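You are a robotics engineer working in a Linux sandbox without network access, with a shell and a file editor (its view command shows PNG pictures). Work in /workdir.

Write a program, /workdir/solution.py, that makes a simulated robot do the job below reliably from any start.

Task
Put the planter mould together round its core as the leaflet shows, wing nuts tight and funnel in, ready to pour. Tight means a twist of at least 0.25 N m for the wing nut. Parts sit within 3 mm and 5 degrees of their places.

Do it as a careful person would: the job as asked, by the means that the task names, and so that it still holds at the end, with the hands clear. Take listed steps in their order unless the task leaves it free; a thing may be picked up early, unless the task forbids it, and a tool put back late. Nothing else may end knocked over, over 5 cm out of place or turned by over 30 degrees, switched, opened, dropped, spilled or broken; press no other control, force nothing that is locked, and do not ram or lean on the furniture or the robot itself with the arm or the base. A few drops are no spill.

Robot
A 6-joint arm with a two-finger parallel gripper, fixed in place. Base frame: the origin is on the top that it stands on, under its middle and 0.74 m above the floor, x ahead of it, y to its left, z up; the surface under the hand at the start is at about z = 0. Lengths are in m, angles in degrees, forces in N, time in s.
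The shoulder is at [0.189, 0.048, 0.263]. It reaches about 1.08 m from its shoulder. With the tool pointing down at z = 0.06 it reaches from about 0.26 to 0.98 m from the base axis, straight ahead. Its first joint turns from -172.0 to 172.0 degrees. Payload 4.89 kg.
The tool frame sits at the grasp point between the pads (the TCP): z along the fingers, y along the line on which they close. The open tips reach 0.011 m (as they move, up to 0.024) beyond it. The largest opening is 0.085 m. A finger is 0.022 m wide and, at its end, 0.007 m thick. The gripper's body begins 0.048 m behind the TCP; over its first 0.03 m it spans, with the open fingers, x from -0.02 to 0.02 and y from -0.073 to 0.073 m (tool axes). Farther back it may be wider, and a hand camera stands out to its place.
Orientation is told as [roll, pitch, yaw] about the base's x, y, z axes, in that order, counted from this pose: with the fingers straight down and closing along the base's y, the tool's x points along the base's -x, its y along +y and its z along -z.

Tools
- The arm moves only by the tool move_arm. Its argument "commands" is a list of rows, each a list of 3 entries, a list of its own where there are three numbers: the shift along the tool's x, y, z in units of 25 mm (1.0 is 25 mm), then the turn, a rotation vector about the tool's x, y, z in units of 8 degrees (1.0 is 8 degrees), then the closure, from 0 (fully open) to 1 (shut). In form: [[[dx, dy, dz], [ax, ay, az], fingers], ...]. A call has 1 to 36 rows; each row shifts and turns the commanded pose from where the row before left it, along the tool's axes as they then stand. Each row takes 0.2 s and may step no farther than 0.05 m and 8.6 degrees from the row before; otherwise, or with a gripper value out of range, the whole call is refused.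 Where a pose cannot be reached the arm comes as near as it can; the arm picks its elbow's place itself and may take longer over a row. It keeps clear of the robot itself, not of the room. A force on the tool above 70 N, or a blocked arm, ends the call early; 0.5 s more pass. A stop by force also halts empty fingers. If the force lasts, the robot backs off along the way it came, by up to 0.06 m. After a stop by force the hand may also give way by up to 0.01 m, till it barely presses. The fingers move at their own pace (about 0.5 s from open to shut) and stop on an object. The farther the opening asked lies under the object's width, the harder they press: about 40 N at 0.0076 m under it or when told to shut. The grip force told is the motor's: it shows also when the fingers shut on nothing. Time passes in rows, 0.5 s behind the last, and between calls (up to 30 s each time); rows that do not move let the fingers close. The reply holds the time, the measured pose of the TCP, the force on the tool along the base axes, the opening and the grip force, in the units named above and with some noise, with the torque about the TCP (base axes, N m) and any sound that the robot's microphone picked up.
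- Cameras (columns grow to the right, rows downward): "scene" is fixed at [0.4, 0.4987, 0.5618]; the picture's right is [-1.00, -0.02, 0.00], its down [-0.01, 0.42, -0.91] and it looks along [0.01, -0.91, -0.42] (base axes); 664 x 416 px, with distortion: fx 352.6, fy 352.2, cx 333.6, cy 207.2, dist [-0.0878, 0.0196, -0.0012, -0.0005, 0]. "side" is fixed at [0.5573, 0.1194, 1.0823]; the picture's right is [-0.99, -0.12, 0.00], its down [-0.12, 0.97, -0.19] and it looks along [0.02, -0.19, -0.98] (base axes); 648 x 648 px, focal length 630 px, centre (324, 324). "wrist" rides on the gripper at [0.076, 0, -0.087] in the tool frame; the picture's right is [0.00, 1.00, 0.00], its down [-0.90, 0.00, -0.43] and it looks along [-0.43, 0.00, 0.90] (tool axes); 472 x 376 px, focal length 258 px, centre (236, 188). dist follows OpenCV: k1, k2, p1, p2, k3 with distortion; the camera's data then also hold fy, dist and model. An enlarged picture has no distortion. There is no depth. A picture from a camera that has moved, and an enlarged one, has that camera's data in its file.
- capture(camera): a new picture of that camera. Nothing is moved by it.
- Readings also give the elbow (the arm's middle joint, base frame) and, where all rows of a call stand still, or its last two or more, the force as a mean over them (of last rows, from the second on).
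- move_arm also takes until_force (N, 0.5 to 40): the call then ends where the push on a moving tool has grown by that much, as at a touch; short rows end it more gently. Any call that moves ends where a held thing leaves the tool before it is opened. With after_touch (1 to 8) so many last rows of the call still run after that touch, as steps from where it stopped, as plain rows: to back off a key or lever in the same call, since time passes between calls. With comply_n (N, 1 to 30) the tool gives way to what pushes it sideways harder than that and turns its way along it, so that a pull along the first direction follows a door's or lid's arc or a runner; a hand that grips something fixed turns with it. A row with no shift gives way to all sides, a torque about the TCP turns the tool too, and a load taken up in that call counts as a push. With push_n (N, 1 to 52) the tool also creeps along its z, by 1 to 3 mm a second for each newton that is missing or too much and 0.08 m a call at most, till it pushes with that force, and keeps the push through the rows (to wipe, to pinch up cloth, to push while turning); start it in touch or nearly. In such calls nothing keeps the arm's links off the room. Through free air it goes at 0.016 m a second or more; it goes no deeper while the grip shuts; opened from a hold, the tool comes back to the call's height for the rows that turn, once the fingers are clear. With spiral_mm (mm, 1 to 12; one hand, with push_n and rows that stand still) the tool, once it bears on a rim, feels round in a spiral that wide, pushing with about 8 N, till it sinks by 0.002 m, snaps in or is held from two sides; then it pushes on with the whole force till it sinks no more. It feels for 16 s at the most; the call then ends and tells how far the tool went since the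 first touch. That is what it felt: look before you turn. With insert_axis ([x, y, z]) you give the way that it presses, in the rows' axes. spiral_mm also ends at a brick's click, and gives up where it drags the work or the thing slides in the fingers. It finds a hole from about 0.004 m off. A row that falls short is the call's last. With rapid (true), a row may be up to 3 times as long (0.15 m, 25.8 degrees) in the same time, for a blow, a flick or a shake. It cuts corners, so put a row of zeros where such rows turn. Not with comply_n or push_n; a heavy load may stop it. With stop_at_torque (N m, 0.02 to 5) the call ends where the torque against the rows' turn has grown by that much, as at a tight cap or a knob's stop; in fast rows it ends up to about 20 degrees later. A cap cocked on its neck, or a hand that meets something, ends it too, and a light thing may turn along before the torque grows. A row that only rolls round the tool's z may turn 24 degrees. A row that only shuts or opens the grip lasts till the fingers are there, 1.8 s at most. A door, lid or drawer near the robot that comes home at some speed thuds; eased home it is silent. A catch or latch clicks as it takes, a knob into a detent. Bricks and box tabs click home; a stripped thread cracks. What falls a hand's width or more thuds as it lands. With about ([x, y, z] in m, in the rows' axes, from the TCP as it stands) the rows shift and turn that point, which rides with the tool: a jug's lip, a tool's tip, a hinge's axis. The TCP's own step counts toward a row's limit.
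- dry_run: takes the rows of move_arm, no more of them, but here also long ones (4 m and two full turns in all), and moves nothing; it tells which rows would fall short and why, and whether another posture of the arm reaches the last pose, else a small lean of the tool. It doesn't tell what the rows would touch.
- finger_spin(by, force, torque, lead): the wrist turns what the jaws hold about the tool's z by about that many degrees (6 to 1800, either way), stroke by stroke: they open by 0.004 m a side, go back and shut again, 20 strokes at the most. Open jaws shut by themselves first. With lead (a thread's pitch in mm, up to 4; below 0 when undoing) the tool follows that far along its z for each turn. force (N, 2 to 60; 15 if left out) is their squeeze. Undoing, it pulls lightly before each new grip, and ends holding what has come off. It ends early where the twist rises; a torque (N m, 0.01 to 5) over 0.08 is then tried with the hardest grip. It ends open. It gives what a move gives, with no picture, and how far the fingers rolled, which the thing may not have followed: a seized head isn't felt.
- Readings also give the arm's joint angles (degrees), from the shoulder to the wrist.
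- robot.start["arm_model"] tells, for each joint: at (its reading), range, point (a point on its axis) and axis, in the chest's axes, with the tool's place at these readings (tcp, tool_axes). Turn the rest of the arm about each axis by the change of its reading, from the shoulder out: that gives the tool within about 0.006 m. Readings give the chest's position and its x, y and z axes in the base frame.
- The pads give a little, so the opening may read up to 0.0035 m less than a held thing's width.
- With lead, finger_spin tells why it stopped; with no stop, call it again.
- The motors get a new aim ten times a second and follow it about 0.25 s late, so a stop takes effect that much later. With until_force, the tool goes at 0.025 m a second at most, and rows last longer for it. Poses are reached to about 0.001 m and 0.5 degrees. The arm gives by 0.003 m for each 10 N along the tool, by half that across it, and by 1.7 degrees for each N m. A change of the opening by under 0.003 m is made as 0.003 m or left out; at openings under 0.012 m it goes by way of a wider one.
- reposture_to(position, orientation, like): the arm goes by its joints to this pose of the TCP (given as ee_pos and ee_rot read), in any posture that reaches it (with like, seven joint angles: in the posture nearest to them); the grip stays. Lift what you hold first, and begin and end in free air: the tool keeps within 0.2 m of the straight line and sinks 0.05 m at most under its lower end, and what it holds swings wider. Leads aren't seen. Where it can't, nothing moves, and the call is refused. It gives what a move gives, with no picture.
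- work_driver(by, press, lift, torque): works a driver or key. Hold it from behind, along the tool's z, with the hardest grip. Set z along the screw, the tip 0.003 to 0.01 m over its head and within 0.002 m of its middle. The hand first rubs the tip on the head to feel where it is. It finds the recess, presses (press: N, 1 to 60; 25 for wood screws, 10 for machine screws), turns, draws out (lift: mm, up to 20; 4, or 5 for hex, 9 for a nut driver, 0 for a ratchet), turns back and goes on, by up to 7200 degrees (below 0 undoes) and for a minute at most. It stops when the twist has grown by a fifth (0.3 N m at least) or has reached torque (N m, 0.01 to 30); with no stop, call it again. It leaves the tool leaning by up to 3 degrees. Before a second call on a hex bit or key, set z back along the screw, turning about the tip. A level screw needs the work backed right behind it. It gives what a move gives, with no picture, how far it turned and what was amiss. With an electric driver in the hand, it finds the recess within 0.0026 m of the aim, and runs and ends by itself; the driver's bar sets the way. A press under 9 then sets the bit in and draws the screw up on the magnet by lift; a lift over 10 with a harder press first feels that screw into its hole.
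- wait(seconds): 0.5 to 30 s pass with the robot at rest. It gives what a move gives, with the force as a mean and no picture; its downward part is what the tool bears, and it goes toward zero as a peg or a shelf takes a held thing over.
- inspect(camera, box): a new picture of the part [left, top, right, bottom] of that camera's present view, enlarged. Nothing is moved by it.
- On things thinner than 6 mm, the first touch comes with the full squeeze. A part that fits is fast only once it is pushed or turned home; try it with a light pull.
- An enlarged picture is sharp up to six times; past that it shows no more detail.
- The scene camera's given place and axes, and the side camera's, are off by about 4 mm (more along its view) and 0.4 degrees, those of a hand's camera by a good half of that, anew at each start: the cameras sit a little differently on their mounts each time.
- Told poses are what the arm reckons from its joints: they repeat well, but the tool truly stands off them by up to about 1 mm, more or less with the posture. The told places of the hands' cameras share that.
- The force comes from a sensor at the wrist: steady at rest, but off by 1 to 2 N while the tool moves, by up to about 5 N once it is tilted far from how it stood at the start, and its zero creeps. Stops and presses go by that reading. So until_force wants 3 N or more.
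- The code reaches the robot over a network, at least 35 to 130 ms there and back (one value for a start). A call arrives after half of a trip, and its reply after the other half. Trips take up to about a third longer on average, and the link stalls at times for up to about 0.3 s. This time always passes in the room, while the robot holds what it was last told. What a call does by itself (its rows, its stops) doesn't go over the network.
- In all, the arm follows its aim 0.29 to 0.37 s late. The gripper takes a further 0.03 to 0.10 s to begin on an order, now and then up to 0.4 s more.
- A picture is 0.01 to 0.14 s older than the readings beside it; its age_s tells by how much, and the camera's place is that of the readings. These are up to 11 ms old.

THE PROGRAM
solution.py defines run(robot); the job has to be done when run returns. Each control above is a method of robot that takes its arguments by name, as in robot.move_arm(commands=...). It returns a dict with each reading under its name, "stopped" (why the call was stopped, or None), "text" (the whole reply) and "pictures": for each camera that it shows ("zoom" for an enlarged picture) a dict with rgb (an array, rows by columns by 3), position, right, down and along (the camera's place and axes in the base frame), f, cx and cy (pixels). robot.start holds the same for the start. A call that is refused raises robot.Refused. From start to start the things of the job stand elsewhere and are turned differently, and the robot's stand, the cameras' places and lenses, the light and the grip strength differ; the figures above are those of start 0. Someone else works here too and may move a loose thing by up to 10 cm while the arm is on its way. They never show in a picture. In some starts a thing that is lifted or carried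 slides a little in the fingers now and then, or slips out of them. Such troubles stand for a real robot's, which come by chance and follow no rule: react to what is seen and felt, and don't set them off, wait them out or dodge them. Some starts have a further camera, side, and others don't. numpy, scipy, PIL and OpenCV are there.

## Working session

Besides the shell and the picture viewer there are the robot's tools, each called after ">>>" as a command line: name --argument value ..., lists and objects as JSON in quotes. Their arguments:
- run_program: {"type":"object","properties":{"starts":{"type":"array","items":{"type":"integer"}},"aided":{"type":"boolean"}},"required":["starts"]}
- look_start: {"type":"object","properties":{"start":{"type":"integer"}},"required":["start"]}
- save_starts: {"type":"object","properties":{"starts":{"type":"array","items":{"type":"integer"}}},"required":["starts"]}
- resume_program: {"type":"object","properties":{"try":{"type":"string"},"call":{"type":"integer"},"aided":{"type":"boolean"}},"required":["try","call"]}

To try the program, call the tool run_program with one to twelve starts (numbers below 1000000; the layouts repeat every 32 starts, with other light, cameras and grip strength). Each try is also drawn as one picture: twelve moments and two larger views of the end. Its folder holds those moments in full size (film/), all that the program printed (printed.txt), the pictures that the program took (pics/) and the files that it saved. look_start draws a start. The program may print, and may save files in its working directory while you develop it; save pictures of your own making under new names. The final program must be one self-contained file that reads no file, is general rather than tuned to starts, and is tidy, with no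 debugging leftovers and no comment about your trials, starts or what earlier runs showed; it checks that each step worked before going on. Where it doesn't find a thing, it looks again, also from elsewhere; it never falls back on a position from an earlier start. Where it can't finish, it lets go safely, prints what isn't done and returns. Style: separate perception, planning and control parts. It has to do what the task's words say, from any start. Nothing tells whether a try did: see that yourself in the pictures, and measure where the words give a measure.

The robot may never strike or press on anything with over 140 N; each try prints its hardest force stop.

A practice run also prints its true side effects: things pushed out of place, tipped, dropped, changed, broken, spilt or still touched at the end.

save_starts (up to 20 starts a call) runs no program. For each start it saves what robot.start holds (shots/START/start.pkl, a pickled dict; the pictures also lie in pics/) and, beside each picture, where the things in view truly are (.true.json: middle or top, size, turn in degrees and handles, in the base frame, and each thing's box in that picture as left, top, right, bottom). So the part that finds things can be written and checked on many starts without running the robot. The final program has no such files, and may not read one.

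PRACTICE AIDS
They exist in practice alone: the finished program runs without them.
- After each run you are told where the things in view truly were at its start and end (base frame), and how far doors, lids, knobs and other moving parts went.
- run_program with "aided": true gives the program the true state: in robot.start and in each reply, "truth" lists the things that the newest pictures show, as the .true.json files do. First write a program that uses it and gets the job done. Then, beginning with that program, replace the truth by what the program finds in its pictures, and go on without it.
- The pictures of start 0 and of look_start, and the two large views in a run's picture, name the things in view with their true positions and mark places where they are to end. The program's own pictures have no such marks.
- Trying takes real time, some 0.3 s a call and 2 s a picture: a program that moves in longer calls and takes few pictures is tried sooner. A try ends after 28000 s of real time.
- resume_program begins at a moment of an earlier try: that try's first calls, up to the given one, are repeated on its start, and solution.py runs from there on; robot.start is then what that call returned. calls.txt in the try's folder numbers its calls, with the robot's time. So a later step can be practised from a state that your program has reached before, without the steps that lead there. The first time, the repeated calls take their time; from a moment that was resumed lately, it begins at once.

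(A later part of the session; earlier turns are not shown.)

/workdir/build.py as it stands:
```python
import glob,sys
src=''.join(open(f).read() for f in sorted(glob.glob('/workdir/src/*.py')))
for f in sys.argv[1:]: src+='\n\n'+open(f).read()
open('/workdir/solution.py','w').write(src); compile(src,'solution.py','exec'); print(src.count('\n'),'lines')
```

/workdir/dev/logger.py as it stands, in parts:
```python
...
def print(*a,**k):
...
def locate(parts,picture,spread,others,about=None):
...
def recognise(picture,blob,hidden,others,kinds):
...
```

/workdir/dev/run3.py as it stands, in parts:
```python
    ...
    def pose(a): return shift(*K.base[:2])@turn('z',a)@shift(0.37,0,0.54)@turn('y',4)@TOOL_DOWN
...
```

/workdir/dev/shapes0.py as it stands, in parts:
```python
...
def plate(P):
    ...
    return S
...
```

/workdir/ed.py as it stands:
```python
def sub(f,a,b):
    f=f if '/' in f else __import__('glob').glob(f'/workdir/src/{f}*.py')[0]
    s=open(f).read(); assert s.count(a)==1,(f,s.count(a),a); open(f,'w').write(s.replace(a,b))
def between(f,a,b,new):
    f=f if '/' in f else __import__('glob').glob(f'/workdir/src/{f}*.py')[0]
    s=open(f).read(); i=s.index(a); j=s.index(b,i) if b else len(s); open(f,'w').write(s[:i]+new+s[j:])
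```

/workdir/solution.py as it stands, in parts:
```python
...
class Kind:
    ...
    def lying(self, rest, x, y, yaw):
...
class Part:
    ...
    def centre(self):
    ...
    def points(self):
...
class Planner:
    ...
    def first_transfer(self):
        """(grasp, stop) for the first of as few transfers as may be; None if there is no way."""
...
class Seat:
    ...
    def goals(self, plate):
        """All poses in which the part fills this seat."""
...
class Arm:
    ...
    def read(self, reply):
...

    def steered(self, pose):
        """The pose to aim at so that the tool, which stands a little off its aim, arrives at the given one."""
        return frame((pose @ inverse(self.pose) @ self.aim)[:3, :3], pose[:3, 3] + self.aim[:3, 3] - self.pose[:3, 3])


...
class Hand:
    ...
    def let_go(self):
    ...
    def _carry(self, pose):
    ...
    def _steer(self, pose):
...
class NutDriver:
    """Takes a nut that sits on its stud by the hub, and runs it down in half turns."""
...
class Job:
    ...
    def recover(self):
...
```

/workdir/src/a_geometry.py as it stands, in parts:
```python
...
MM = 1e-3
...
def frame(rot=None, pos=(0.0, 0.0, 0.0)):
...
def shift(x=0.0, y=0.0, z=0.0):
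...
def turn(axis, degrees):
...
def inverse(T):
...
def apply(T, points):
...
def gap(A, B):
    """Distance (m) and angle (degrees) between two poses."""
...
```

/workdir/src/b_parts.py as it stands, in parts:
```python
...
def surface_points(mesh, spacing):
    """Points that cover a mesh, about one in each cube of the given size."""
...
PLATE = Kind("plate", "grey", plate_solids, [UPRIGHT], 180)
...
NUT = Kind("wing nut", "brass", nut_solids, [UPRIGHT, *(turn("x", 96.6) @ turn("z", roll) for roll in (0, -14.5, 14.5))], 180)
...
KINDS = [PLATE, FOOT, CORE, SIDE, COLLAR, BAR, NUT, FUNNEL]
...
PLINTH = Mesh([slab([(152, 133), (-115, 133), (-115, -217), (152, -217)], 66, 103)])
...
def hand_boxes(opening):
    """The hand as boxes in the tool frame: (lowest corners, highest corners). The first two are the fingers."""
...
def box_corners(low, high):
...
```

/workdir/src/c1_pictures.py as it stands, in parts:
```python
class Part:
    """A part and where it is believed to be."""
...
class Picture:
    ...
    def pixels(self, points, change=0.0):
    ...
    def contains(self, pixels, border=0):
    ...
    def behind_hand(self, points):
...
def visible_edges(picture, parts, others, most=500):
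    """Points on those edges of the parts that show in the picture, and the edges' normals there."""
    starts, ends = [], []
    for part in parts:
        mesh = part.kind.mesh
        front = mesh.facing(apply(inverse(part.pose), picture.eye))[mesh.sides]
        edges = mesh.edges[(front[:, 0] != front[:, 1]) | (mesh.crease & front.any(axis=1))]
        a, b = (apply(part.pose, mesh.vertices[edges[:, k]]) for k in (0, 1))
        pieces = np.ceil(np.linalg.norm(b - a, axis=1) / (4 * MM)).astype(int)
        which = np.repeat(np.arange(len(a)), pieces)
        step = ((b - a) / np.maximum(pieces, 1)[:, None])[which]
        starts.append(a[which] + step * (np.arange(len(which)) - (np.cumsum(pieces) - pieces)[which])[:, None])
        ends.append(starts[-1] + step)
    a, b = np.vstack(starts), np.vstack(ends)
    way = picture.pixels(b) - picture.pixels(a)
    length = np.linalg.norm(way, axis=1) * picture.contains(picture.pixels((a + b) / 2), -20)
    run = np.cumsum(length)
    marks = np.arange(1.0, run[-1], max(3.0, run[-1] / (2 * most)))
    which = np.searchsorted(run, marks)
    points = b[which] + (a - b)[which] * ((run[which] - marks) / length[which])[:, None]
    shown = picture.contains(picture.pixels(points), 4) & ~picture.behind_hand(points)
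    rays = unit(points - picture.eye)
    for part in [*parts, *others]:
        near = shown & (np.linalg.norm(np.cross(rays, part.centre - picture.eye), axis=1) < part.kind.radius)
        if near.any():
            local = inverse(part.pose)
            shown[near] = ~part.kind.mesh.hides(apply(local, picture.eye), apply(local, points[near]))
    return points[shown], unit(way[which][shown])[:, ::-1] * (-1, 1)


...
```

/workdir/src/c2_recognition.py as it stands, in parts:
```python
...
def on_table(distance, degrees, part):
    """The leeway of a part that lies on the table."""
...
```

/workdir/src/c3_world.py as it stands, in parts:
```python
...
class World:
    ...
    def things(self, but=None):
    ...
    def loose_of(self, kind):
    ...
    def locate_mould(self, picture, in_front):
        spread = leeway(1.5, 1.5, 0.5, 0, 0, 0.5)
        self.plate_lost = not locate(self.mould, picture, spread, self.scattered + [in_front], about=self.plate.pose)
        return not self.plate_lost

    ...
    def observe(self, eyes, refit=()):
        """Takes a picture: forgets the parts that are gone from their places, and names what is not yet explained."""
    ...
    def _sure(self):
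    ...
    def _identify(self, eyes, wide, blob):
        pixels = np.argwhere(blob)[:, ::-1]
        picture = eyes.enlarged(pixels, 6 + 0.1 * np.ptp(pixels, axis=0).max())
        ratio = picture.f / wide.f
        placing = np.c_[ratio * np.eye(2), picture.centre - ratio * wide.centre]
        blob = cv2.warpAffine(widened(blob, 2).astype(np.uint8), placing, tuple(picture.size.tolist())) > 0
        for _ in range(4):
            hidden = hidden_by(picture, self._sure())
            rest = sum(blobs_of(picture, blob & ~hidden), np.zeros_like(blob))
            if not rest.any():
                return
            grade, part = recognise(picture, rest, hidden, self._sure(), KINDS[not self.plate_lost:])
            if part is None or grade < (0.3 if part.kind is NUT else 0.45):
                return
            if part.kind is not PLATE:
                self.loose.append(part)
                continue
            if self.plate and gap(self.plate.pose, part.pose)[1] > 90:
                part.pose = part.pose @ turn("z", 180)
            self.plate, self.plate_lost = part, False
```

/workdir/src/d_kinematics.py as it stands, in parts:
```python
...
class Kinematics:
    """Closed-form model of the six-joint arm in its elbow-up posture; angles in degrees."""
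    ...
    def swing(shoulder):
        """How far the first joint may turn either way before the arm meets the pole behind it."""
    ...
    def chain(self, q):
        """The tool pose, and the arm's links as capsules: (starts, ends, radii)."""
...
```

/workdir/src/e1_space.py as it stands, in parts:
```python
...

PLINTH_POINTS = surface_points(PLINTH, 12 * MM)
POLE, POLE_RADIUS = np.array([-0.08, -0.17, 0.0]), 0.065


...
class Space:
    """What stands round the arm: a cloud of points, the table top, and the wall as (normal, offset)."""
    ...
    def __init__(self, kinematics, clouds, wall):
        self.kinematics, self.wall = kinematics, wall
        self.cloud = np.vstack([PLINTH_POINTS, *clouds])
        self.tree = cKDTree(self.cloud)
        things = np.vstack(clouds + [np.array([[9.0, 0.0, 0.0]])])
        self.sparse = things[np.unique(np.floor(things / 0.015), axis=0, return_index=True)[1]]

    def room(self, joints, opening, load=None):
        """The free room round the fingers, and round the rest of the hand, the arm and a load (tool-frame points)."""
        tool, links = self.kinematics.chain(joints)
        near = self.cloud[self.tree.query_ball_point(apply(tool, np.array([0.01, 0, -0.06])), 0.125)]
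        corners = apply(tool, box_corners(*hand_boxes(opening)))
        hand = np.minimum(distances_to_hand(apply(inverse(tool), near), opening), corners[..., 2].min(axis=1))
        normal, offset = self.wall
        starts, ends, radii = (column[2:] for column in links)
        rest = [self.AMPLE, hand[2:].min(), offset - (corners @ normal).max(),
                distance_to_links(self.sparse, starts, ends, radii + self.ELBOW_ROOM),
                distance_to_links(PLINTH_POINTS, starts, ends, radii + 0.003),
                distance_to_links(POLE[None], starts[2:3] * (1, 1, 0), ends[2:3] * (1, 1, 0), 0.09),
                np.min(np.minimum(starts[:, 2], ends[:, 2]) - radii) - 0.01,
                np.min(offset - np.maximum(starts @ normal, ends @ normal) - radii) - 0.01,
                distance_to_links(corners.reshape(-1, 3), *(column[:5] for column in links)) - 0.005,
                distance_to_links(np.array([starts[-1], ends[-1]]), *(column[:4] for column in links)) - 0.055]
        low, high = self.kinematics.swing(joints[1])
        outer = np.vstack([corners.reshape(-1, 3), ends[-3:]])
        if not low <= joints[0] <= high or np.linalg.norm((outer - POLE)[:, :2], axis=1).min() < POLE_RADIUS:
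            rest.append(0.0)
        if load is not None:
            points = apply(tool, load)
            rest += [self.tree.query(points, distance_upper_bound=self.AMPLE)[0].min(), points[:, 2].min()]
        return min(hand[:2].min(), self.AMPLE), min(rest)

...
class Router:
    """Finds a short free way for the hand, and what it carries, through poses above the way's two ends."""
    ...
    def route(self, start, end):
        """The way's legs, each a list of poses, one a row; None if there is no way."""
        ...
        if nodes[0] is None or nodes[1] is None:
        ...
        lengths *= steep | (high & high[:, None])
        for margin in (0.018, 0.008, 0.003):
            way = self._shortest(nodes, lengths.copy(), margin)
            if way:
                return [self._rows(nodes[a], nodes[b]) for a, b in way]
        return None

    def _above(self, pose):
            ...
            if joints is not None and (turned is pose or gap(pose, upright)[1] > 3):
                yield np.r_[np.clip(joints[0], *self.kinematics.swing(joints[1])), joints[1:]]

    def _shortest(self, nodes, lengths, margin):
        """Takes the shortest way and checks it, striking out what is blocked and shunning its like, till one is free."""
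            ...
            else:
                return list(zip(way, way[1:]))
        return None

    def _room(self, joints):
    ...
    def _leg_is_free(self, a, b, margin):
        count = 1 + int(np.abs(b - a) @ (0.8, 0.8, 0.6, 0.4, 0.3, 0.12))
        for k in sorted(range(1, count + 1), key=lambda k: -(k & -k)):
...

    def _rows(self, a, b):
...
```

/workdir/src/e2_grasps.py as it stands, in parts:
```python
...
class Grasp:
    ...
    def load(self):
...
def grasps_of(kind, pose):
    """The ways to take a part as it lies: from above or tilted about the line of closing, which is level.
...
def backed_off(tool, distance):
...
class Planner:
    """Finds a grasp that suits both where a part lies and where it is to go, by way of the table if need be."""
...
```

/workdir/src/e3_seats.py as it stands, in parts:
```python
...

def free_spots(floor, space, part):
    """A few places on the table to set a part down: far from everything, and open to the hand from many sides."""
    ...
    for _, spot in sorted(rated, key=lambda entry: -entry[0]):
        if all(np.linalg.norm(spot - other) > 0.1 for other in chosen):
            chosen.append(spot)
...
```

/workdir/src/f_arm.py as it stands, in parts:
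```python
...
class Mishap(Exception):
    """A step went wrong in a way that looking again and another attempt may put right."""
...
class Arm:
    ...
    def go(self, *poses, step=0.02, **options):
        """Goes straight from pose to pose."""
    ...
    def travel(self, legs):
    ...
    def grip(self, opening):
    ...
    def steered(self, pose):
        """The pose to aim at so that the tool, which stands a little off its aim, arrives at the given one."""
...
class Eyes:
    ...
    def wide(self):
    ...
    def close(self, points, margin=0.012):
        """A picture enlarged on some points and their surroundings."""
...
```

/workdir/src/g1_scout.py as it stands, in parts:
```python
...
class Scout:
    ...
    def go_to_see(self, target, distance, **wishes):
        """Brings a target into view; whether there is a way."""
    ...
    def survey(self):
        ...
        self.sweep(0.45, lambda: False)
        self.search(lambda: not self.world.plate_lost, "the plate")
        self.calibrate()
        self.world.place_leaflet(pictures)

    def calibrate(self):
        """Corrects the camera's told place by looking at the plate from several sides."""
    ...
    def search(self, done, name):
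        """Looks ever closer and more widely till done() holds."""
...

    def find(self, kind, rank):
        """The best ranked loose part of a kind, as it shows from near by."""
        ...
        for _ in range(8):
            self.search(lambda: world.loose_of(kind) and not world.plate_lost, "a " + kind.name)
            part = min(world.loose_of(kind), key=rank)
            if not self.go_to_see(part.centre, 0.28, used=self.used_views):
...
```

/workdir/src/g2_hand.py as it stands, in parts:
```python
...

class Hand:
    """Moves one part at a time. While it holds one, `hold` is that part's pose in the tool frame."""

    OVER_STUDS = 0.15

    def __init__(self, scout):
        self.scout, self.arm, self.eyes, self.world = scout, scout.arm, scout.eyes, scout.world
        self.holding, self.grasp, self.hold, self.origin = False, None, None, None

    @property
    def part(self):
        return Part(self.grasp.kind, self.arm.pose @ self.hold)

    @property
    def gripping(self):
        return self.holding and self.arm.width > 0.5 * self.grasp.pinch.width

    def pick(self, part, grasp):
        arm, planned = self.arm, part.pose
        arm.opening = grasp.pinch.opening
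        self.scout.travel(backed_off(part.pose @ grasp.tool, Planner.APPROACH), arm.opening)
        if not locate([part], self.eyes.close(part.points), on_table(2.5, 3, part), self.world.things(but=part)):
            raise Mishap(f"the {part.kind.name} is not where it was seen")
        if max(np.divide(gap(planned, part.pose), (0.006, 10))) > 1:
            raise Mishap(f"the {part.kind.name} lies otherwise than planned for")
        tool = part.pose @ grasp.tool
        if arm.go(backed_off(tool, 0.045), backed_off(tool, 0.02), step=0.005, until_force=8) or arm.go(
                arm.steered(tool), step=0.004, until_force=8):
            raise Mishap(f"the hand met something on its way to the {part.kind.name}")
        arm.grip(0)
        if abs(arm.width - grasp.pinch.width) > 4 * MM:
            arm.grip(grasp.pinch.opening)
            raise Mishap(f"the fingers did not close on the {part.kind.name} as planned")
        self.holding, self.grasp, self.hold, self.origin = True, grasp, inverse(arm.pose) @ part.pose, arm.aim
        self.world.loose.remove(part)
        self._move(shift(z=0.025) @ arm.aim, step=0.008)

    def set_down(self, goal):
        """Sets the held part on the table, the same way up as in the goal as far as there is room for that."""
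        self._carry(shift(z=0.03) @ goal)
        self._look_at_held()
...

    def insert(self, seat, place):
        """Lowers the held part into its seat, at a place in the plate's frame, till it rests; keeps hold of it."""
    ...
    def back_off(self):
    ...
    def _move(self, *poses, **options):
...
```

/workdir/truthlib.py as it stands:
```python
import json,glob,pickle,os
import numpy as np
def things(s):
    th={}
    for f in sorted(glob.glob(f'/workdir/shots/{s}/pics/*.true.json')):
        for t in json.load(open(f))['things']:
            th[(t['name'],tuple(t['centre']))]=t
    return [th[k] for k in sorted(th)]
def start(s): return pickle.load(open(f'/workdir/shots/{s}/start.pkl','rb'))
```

```bash
cd /workdir; cat > e.py <<'E'
from ed import *
# --- space
sub('e1','''PLINTH_POINTS = surface_points(PLINTH, 12 * MM)
''','''PLINTH_POINTS = surface_points(PLINTH, 12 * MM)
PLINTH_EDGES = np.vstack([np.linspace(*ends, 100) for ends in PLINTH.vertices[PLINTH.edges[PLINTH.crease]]])
''')
sub('e1','np.vstack([PLINTH_POINTS, *clouds])','np.vstack([PLINTH_POINTS, PLINTH_EDGES, *clouds])')
sub('e1','''        if not low <= joints[0] <= high or np.linalg.norm((outer - POLE)[:, :2], axis=1).min() < POLE_RADIUS:
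            rest.append(0.0)
''','''        rest += [(1 + min(joints[0] - low, high - joints[0])) * 5 * MM,
                 np.linalg.norm((outer - POLE)[:, :2], axis=1).min() - POLE_RADIUS]
''')
sub('e1','np.array([-0.08, -0.17, 0.0]), 0.065','np.array([-0.08, -0.17, 0.0]), 0.06')
sub('e1','''        for margin in (0.018, 0.008, 0.003):
            way = self._shortest(nodes, lengths.copy(), margin)
            if way:
                return [self._rows(nodes[a], nodes[b]) for a, b in way]
        return None
''','''        ways = itertools.chain((self._shortest(nodes, lengths.copy(), margin) for margin in (0.018, 0.008, 0.003)),
                               (self._explore(nodes, margin) for margin in (0.01, 0.003)))
        way = next(filter(None, ways), None)
        return way and [self._rows(a, b) for a, b in zip(way, way[1:])]
''')
sub('e1','''                yield np.r_[np.clip(joints[0], *self.kinematics.swing(joints[1])), joints[1:]]
''','''                low, high = self.kinematics.swing(joints[1])
                yield np.r_[np.clip(joints[0], low + 6, high - 6), joints[1:]]
''')
sub('e1','''                return list(zip(way, way[1:]))
        return None
''','''                return list(nodes[way])
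        return None

    def _explore(self, nodes, margin):
        """Grows trees of free legs from the way's two ends, toward random postures, till they meet."""
        random, trees = np.random.default_rng(0), ([[nodes[0]]], [[nodes[1]]])
        for side in (0, 1) * 200:
            aim = np.clip(random.choice(nodes) + random.normal(0, 12, 6), nodes.min(axis=0), nodes.max(axis=0))
            branch = min(trees[side], key=lambda way: self._length(way[-1], aim))
            tip = branch[-1] + (aim - branch[-1]) * min(1.0, 12 / self._length(branch[-1], aim))
            if self._leg_is_free(branch[-1], tip, margin):
                trees[side].append(branch + [tip])
                facing = min(trees[1 - side], key=lambda way: self._length(way[-1], tip))
                if self._leg_is_free(tip, facing[-1], margin):
                    return self._shortened((branch + [tip] + facing[::-1])[::-1 if side else 1], margin)
        return None

    def _shortened(self, way, margin):
        if len(way) < 3:
            return way
        ahead = next((k for k in range(len(way) - 1, 1, -1) if self._leg_is_free(way[0], way[k], margin)), 1)
        return way[:1] + self._shortened(way[ahead:], margin)

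    @staticmethod
    def _length(a, b):
        """Roughly how many centimetres the hand goes between two postures."""
        return np.abs(b - a) @ (0.8, 0.8, 0.6, 0.4, 0.3, 0.12) + 1e-9
''')
sub('e1','count = 1 + int(np.abs(b - a) @ (0.8, 0.8, 0.6, 0.4, 0.3, 0.12))','count = 1 + int(self._length(a, b))')
# --- edges
sub('c1','''    length = np.linalg.norm(way, axis=1) * picture.contains(picture.pixels((a + b) / 2), -20)
''','''    length = np.linalg.norm(way, axis=1) * picture.contains(picture.pixels((a + b) / 2), -20)
    length *= ~picture.behind_hand((a + b) / 2)
''')
# --- world
sub('c3','''            grade, part = recognise(picture, rest, hidden, self._sure(), KINDS[not self.plate_lost:])
            if part is None or grade < (0.3 if part.kind is NUT else 0.45):
                return
            if part.kind is not PLATE:
                self.loose.append(part)
                continue
            if self.plate and gap(self.plate.pose, part.pose)[1] > 90:
                part.pose = part.pose @ turn("z", 180)
            self.plate, self.plate_lost = part, False
''','''            loaded = self.plate_lost and bool(self.seated)
            grade, part = recognise(picture, rest, hidden, self._sure(), [PLATE] if loaded else KINDS[not self.plate_lost:])
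            if part is None or grade < (0.25 if loaded else 0.3 if part.kind is NUT else 0.45):
                return
            if part.kind is not PLATE:
                self.loose.append(part)
            elif not self._take_for_plate(part, picture):
                return

    def _take_for_plate(self, part, picture):
        """Takes a part for the plate, the same way round as before, if what is seated on the plate shows on it."""
        former, self.plate = self.plate, part
        if former and gap(former.pose, part.pose)[1] > 90:
            part.pose = part.pose @ turn("z", 180)
        if not self.locate_mould(picture, self.newest):
            self.plate = former
        return not self.plate_lost
''')
sub('c3','''self.scattered + [in_front], about''','''self.scattered + [in_front] * bool(in_front), about''')
# --- scout
sub('g1','''        self.search(lambda: not self.world.plate_lost, "the plate")
        self.calibrate()''','''        self.find_plate()
        self.calibrate()''')
sub('g1','''    def find(self, kind, rank):''','''    def find_plate(self):
        world = self.world
        if world.plate_lost and world.plate and self.go_to_see(world.plate.centre, 0.35):
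            if not world.locate_mould(self.eyes.wide(), world.newest):
                world.observe(self.eyes)
        self.search(lambda: not world.plate_lost, "the plate")

    def find(self, kind, rank):''')
sub('g1','''            self.search(lambda: world.loose_of(kind) and not world.plate_lost, "a " + kind.name)
''','''            self.find_plate()
            self.search(lambda: world.loose_of(kind), "a " + kind.name)
''')
# --- spots
sub('e3','def free_spots(floor, space, part):','def free_spots(floor, space, part, used):')
sub('e3','for other in chosen):','for other in chosen + used):')
# --- hand
between('g2','class Hand:','    def set_down','''class Hand:
    """Moves one part at a time. While it holds one, `hold` is that part's pose in the tool frame."""

    OVER_STUDS = 0.15

    def __init__(self, scout):
        self.scout, self.arm, self.eyes, self.world = scout, scout.arm, scout.eyes, scout.world
        self.holding, self.grasp, self.hold, self.origin = False, None, None, None

    @property
    def part(self):
        return Part(self.grasp.kind, self.arm.pose @ self.hold)

    @property
    def gripping(self):
        return self.holding and self.arm.width > 0.6 * self.grasp.pinch.width

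    def pick(self, part, grasp):
        arm, planned, pinch = self.arm, part.pose, grasp.pinch
        arm.opening = pinch.opening
        self.scout.travel(backed_off(part.pose @ grasp.tool, Planner.APPROACH), arm.opening)
        if not locate([part], self.eyes.close(part.points), on_table(2.5, 3, part), self.world.things(but=part)):
            raise Mishap(f"the {part.kind.name} is not where it was seen")
        if max(np.divide(gap(planned, part.pose), (0.006, 10))) > 1:
            raise Mishap(f"the {part.kind.name} lies otherwise than planned for")
        grasp = min((other for other in grasps_of(part.kind, part.pose) if other.pinch is pinch),
                    key=lambda other: gap(other.tool, grasp.tool)[1], default=grasp)
        tool = part.pose @ grasp.tool
        if arm.go(backed_off(tool, 0.045), backed_off(tool, 0.02), step=0.005, until_force=8) or arm.go(
                arm.steered(tool), step=0.004, until_force=8):
            self.back_off()
            raise Mishap(f"the hand met something on its way to the {part.kind.name}")
        if not self._shut_on(pinch):
            self.back_off(pinch.opening)
            raise Mishap(f"the fingers did not close on the {part.kind.name} as planned")
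        self.holding, self.grasp, self.hold, self.origin = True, grasp, inverse(arm.pose) @ part.pose, arm.aim
        self.world.loose.remove(part)
        self._move(shift(z=0.025) @ arm.aim, step=0.008)

    def _shut_on(self, pinch):
        """Whether the fingers stop where they should. They reach farther as they shut, so near the table they feel for it."""
        arm, openings = self.arm, [0]
        spread, shut = (apply(arm.pose, box_corners(*hand_boxes(width)))[:2, :, 2].min() for width in (arm.width, pinch.width))
        if shut < 3 * MM:
            if arm.go(shift(z=-spread - 4 * MM) @ arm.aim, step=1.5 * MM, until_force=3):
                arm.settle(shift(z=spread - shut + 0.6 * MM) @ arm.pose)
            else:
                arm.settle(shift(z=spread - shut + 0.6 * MM) @ arm.pose)
            openings.insert(0, pinch.width - 6 * MM)
        for opening in openings:
            arm.grip(opening)
            if abs(arm.width - pinch.width) > 4 * MM:
                return False
        return True

''')
E
echo
```

```text
(no output)
```

```bash
cd /workdir; python3 - <<'E'
s=open('e.py').read()
s=s.replace('''            if arm.go(shift(z=-spread - 4 * MM) @ arm.aim, step=1.5 * MM, until_force=3):
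                arm.settle(shift(z=spread - shut + 0.6 * MM) @ arm.pose)
            else:
                arm.settle(shift(z=spread - shut + 0.6 * MM) @ arm.pose)
''','''            arm.go(shift(z=-spread - 4 * MM) @ arm.aim, step=1.5 * MM, until_force=4)
            arm.settle(shift(z=spread - shut + 0.6 * MM) @ arm.pose)
''')
s=s.replace("            self.back_off()\n","            self.let_go(pinch)\n").replace("self.back_off(pinch.opening)","self.let_go(pinch)")
s+='''
sub('g2',"""        self.world.loose.append(self.part)
        self.let_go()

    def insert""","""        self.world.loose.append(self.part)
        self.let_go(self.grasp.pinch)

    def insert""")
between('g2','    def let_go(self):','    def _aim_for',"""    def let_go(self, pinch):
        self.arm.grip(pinch.opening)
        self.holding = False
        self.arm.go(backed_off(self.arm.aim, Planner.APPROACH), step=0.012)

    def put_back(self):
        \\"\\"\\"Lowers what is still held where it came from, or else where the hand is, till it touches, and lets it go.\\"\\"\\"
        arm, kind = self.arm, self.grasp.kind
        if arm.width > 3 * MM:
            try:
                if np.linalg.norm((self.part.centre - self.world.plate.centre)[:2]) < 0.12:
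                    arm.go(shift(z=max(0.01, self.OVER_STUDS - self.part.points[:, 2].min())) @ arm.aim)
                self._carry(shift(z=0.04) @ self.origin @ self.hold)
            except Mishap as mishap:
                print(f"Setting it down here: {mishap}.")
        if arm.width > 3 * MM:
            arm.go(shift(z=self.origin[2, 3] - arm.aim[2, 3] - 2 * MM) @ arm.aim, step=0.004, until_force=5)
        self.world.loose.append(self.part if self.gripping else Part(kind, kind.lying(0, *self.part.centre[:2], 0)))
        if arm.width > 3 * MM:
            self.let_go(self.grasp.pinch)
        self.holding, arm.opening = False, self.grasp.pinch.opening

""")
between('g2','    def _move(self','    def _carry',"""    def _move(self, *poses, **options):
        stopped = self.arm.go(*poses, **options)
        self._check_grip(None if "until_force" in options else stopped)
        return stopped

    def _check_grip(self, stopped):
        if not self.gripping:
            raise Mishap(f"the {self.grasp.kind.name} slipped out of the fingers")
        if stopped:
            raise Mishap(f"stopped with the {self.grasp.kind.name}: {stopped}")

""")
between('g2','    def _steer(self','    def _look_at_held',"""    def _steer(self, pose):
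        self._check_grip(self.arm.settle(pose @ inverse(self.hold)))

""")
sub('f_','''+"'''"+'''    def steered(self, pose):'''+"'''"+''',"""    def settle(self, pose):
        \\"\\"\\"Steers the tool closely to a pose; returns why the arm stopped early, or None.\\"\\"\\"
        stopped = None
        for _ in range(3):
            if not stopped and max(np.divide(gap(self.pose, pose), (0.5 * MM, 0.5))) > 1:
                stopped = self.go(self.steered(pose), step=0.01)
        return stopped

    def steered(self, pose):""")
between('h_','    def recover(self):','    def stand_clear',"""    def recover(self):
        if self.hand.holding and self.world.on_trial:
            self.hand.let_go(self.hand.grasp.pinch)
        elif self.hand.holding:
            self.hand.put_back()

""")
sub('h_','        hand.let_go()\\n','        hand.let_go(grasp.pinch)\\n')
sub('h_','self.scout.search(lambda: not world.plate_lost, "the plate")','self.scout.find_plate()')
sub('h_','self.driver, self.shunned, self.awkward = NutDriver(self.scout), [], []','self.driver, self.shunned, self.awkward, self.used_spots = NutDriver(self.scout), [], [], []')
sub('h_','self.shunned, self.awkward, self.scout.used_views = [], [], []','self.shunned, self.awkward, self.used_spots, self.scout.used_views = [], [], [], []')
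sub('h_',"""        plan = Planner(space, part, seat.goals(world.plate), free_spots(world.floor, space, part), self.shunned).first_transfer()
""","""        spots = free_spots(world.floor, space, part, self.used_spots[-2:])
        plan = Planner(space, part, seat.goals(world.plate), spots, self.shunned).first_transfer()
""")
sub('h_',"""            self.shunned = []
            return
""","""            self.shunned, self.used_spots = [], self.used_spots + [hand.part.centre[:2]]
            return
""")
'''
s=s.replace("self.shunned, self.used_spots = [], self.used_spots + [hand.part.centre[:2]]","self.shunned, self.used_spots = [], self.used_spots + [stop.pose[:2, 3]]")
open('e.py','w').write(s)
E
python3 e.py && python3 build.py dev/logger.py; grep -n "free_spots" *.py dev/*.py | grep -v solution.py; grep -n "in_front" src/*.py; sed -i 's/cloud\]\[len(PLINTH_POINTS):\]/cloud"][0:]/' whyroute.py; grep -n "len(PLINTH" whyroute.py
```

```text
2151 lines
e.py:110:sub('e3','def free_spots(floor, space, part):','def free_spots(floor, space, part, used):')
e.py:234:sub('h_',"""        plan = Planner(space, part, seat.goals(world.plate), free_spots(world.floor, space, part), self.shunned).first_transfer()
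e.py:235:""","""        spots = free_spots(world.floor, space, part, self.used_spots[-2:])
t_plan.py:14:                sp=Space(K,clouds+[p.points for p in parts if p is not part],wall); spots=free_spots(fl,sp,part)
src/c3_world.py:157:    def locate_mould(self, picture, in_front):
src/c3_world.py:159:        self.plate_lost = not locate(self.mould, picture, spread, self.scattered + [in_front] * bool(in_front), about=self.plate.pose)
7:sp=Space(K,[d['cloud'][len(PLINTH_POINTS):]],d['wall'])
```

```bash
cd /workdir; sed -i 's/free_spots(fl,sp,part)/free_spots(fl,sp,part,[])/' t_plan.py; cat > t_route.py <<'E'
exec(open('dev/load.py').read())
import glob
seen=set()
for f in sorted(sum((glob.glob(p) for p in sys.argv[1:]),[])):
    s=int(f.split('start')[1].split('/')[0]); d=pickle.load(open(f,'rb'))
    key=(s,tuple((d['a'][:3,3]*50).round()),tuple((d['b'][:3,3]*50).round()))
    if key in seen: continue
    seen.add(key)
    K=Kinematics(start(s%32)); sp=Space(K,[d['cloud'][len(PLINTH_POINTS):]],d['wall'])
    R=Router(sp,d['opening'],d['load']); n=[0]; ex=R._explore
    def e(*a): n[0]+=1; return ex(*a)
    R._explore=e
    t0=time.time(); r=R.route(d['a'],d['b'])
    print(f[5:],None if r is None else [len(l) for l in r],'explored',n[0],'%.1fs'%(time.time()-t0),[round(e[1]*1e3) for e in getattr(R,'ends',[])])
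E
python3 t_route.py 'runs/020*/route*.pkl' 'runs/019*/route*.pkl'
```

```text
019_start12/route071.pkl [18, 12] explored 0 0.2s [3, 8]
019_start12/route090.pkl [18, 12] explored 0 0.2s [4, 8]
019_start4/route082.pkl [4, 7, 2] explored 0 0.1s [0, 8]
019_start6/route040.pkl [17, 5, 5] explored 0 6.4s [18, 22]
020_start2/route202.pkl [7, 60] explored 0 0.5s [25, 17]
020_start4/route429.pkl [24, 26, 4] explored 1 12.9s [25, 11]
020_start5/route162.pkl [4, 6, 37] explored 1 1.5s [18, 30]
020_start5/route163.pkl None explored 2 2.5s [-35, 30]
020_start5/route174.pkl None explored 2 2.4s [-34, 30]
020_start6/route041.pkl [21, 9] explored 0 2.0s [20, 30]
020_start6/route402.pkl [2, 23] explored 0 0.6s [20, 30]
020_start6/route403.pkl [4, 22] explored 0 0.6s [26, 30]
020_start6/route404.pkl [6, 22] explored 0 0.8s [30, 30]
020_start6/route405.pkl [6, 22] explored 0 0.9s [30, 30]
020_start6/route406.pkl [9, 21] explored 0 1.1s [30, 30]
020_start6/route407.pkl [11, 21] explored 0 1.4s [30, 30]
020_start7/route465.pkl [2, 2, 26] explored 0 0.6s [-1, 23]
020_start7/route466.pkl [2, 11, 16] explored 1 1.4s [-7, 23]
020_start7/route476.pkl [3, 9, 23] explored 2 1.7s [-8, 30]
```

```bash
cd /workdir; cat plan_all.sh; bash plan_all.sh 2>&1 | tail -40 | cut -c1-200
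```

```text
(timeout 280 python3 t_plan.py $(seq 0 2 31) > o1.txt & timeout 280 python3 t_plan.py $(seq 1 2 31) > o2.txt; wait); sort -n o1.txt o2.txt | awk 'NF>2' | tr -d "'"; cat o1.txt o2.txt | wc -l
0 5s side:30>30s 
1 7s side:0>0s 
2 5s side:0>0s 
3 7s side:5>5s 
4 9s side:5>5s 
5 14s wing:slow8 
6 13s wing:slow8 |funn:40>23v 
7 6s side:10>10s |wing:30>67v 
8 5s side:10>10s |wing:6>91*v 
9 5s side:5>5s 
10 7s core:30>30 
11 7s side:5>5s |wing:50>48*v 
12 11s core:35>35 |wing:slow7 
13 6s core:25>25 
14 6s core:30>30 |wing:4>101* 
17 7s side:15>15s |side:0>0s 
18 10s foot:FAIL([ 186. -194.] q68 sh0 spots0) {table: 24, self0: 3, fits: 17, ik0: 123, plinth0: 7, hand0: 12, links0: 5, hand1: 4, ik3: 1, ok: 4} {table: 32, hand0: 356, links0: 280, plinth0: 28, ik
19 7s wing:26>71v 
22 6s side:20>20s |funn:25>25 
23 7s side:10>10s |wing:0>97* 
24 5s side:15>15s 
25 7s side:0>0s |funn:40>23v 
26 20s foot:15>15s |wing:slow15 |wing:20>20s 
27 6s wing:28>69v 
30 6s side:5>5s |wing:12>85*v 
31 6s wing:24>73v 
32
```

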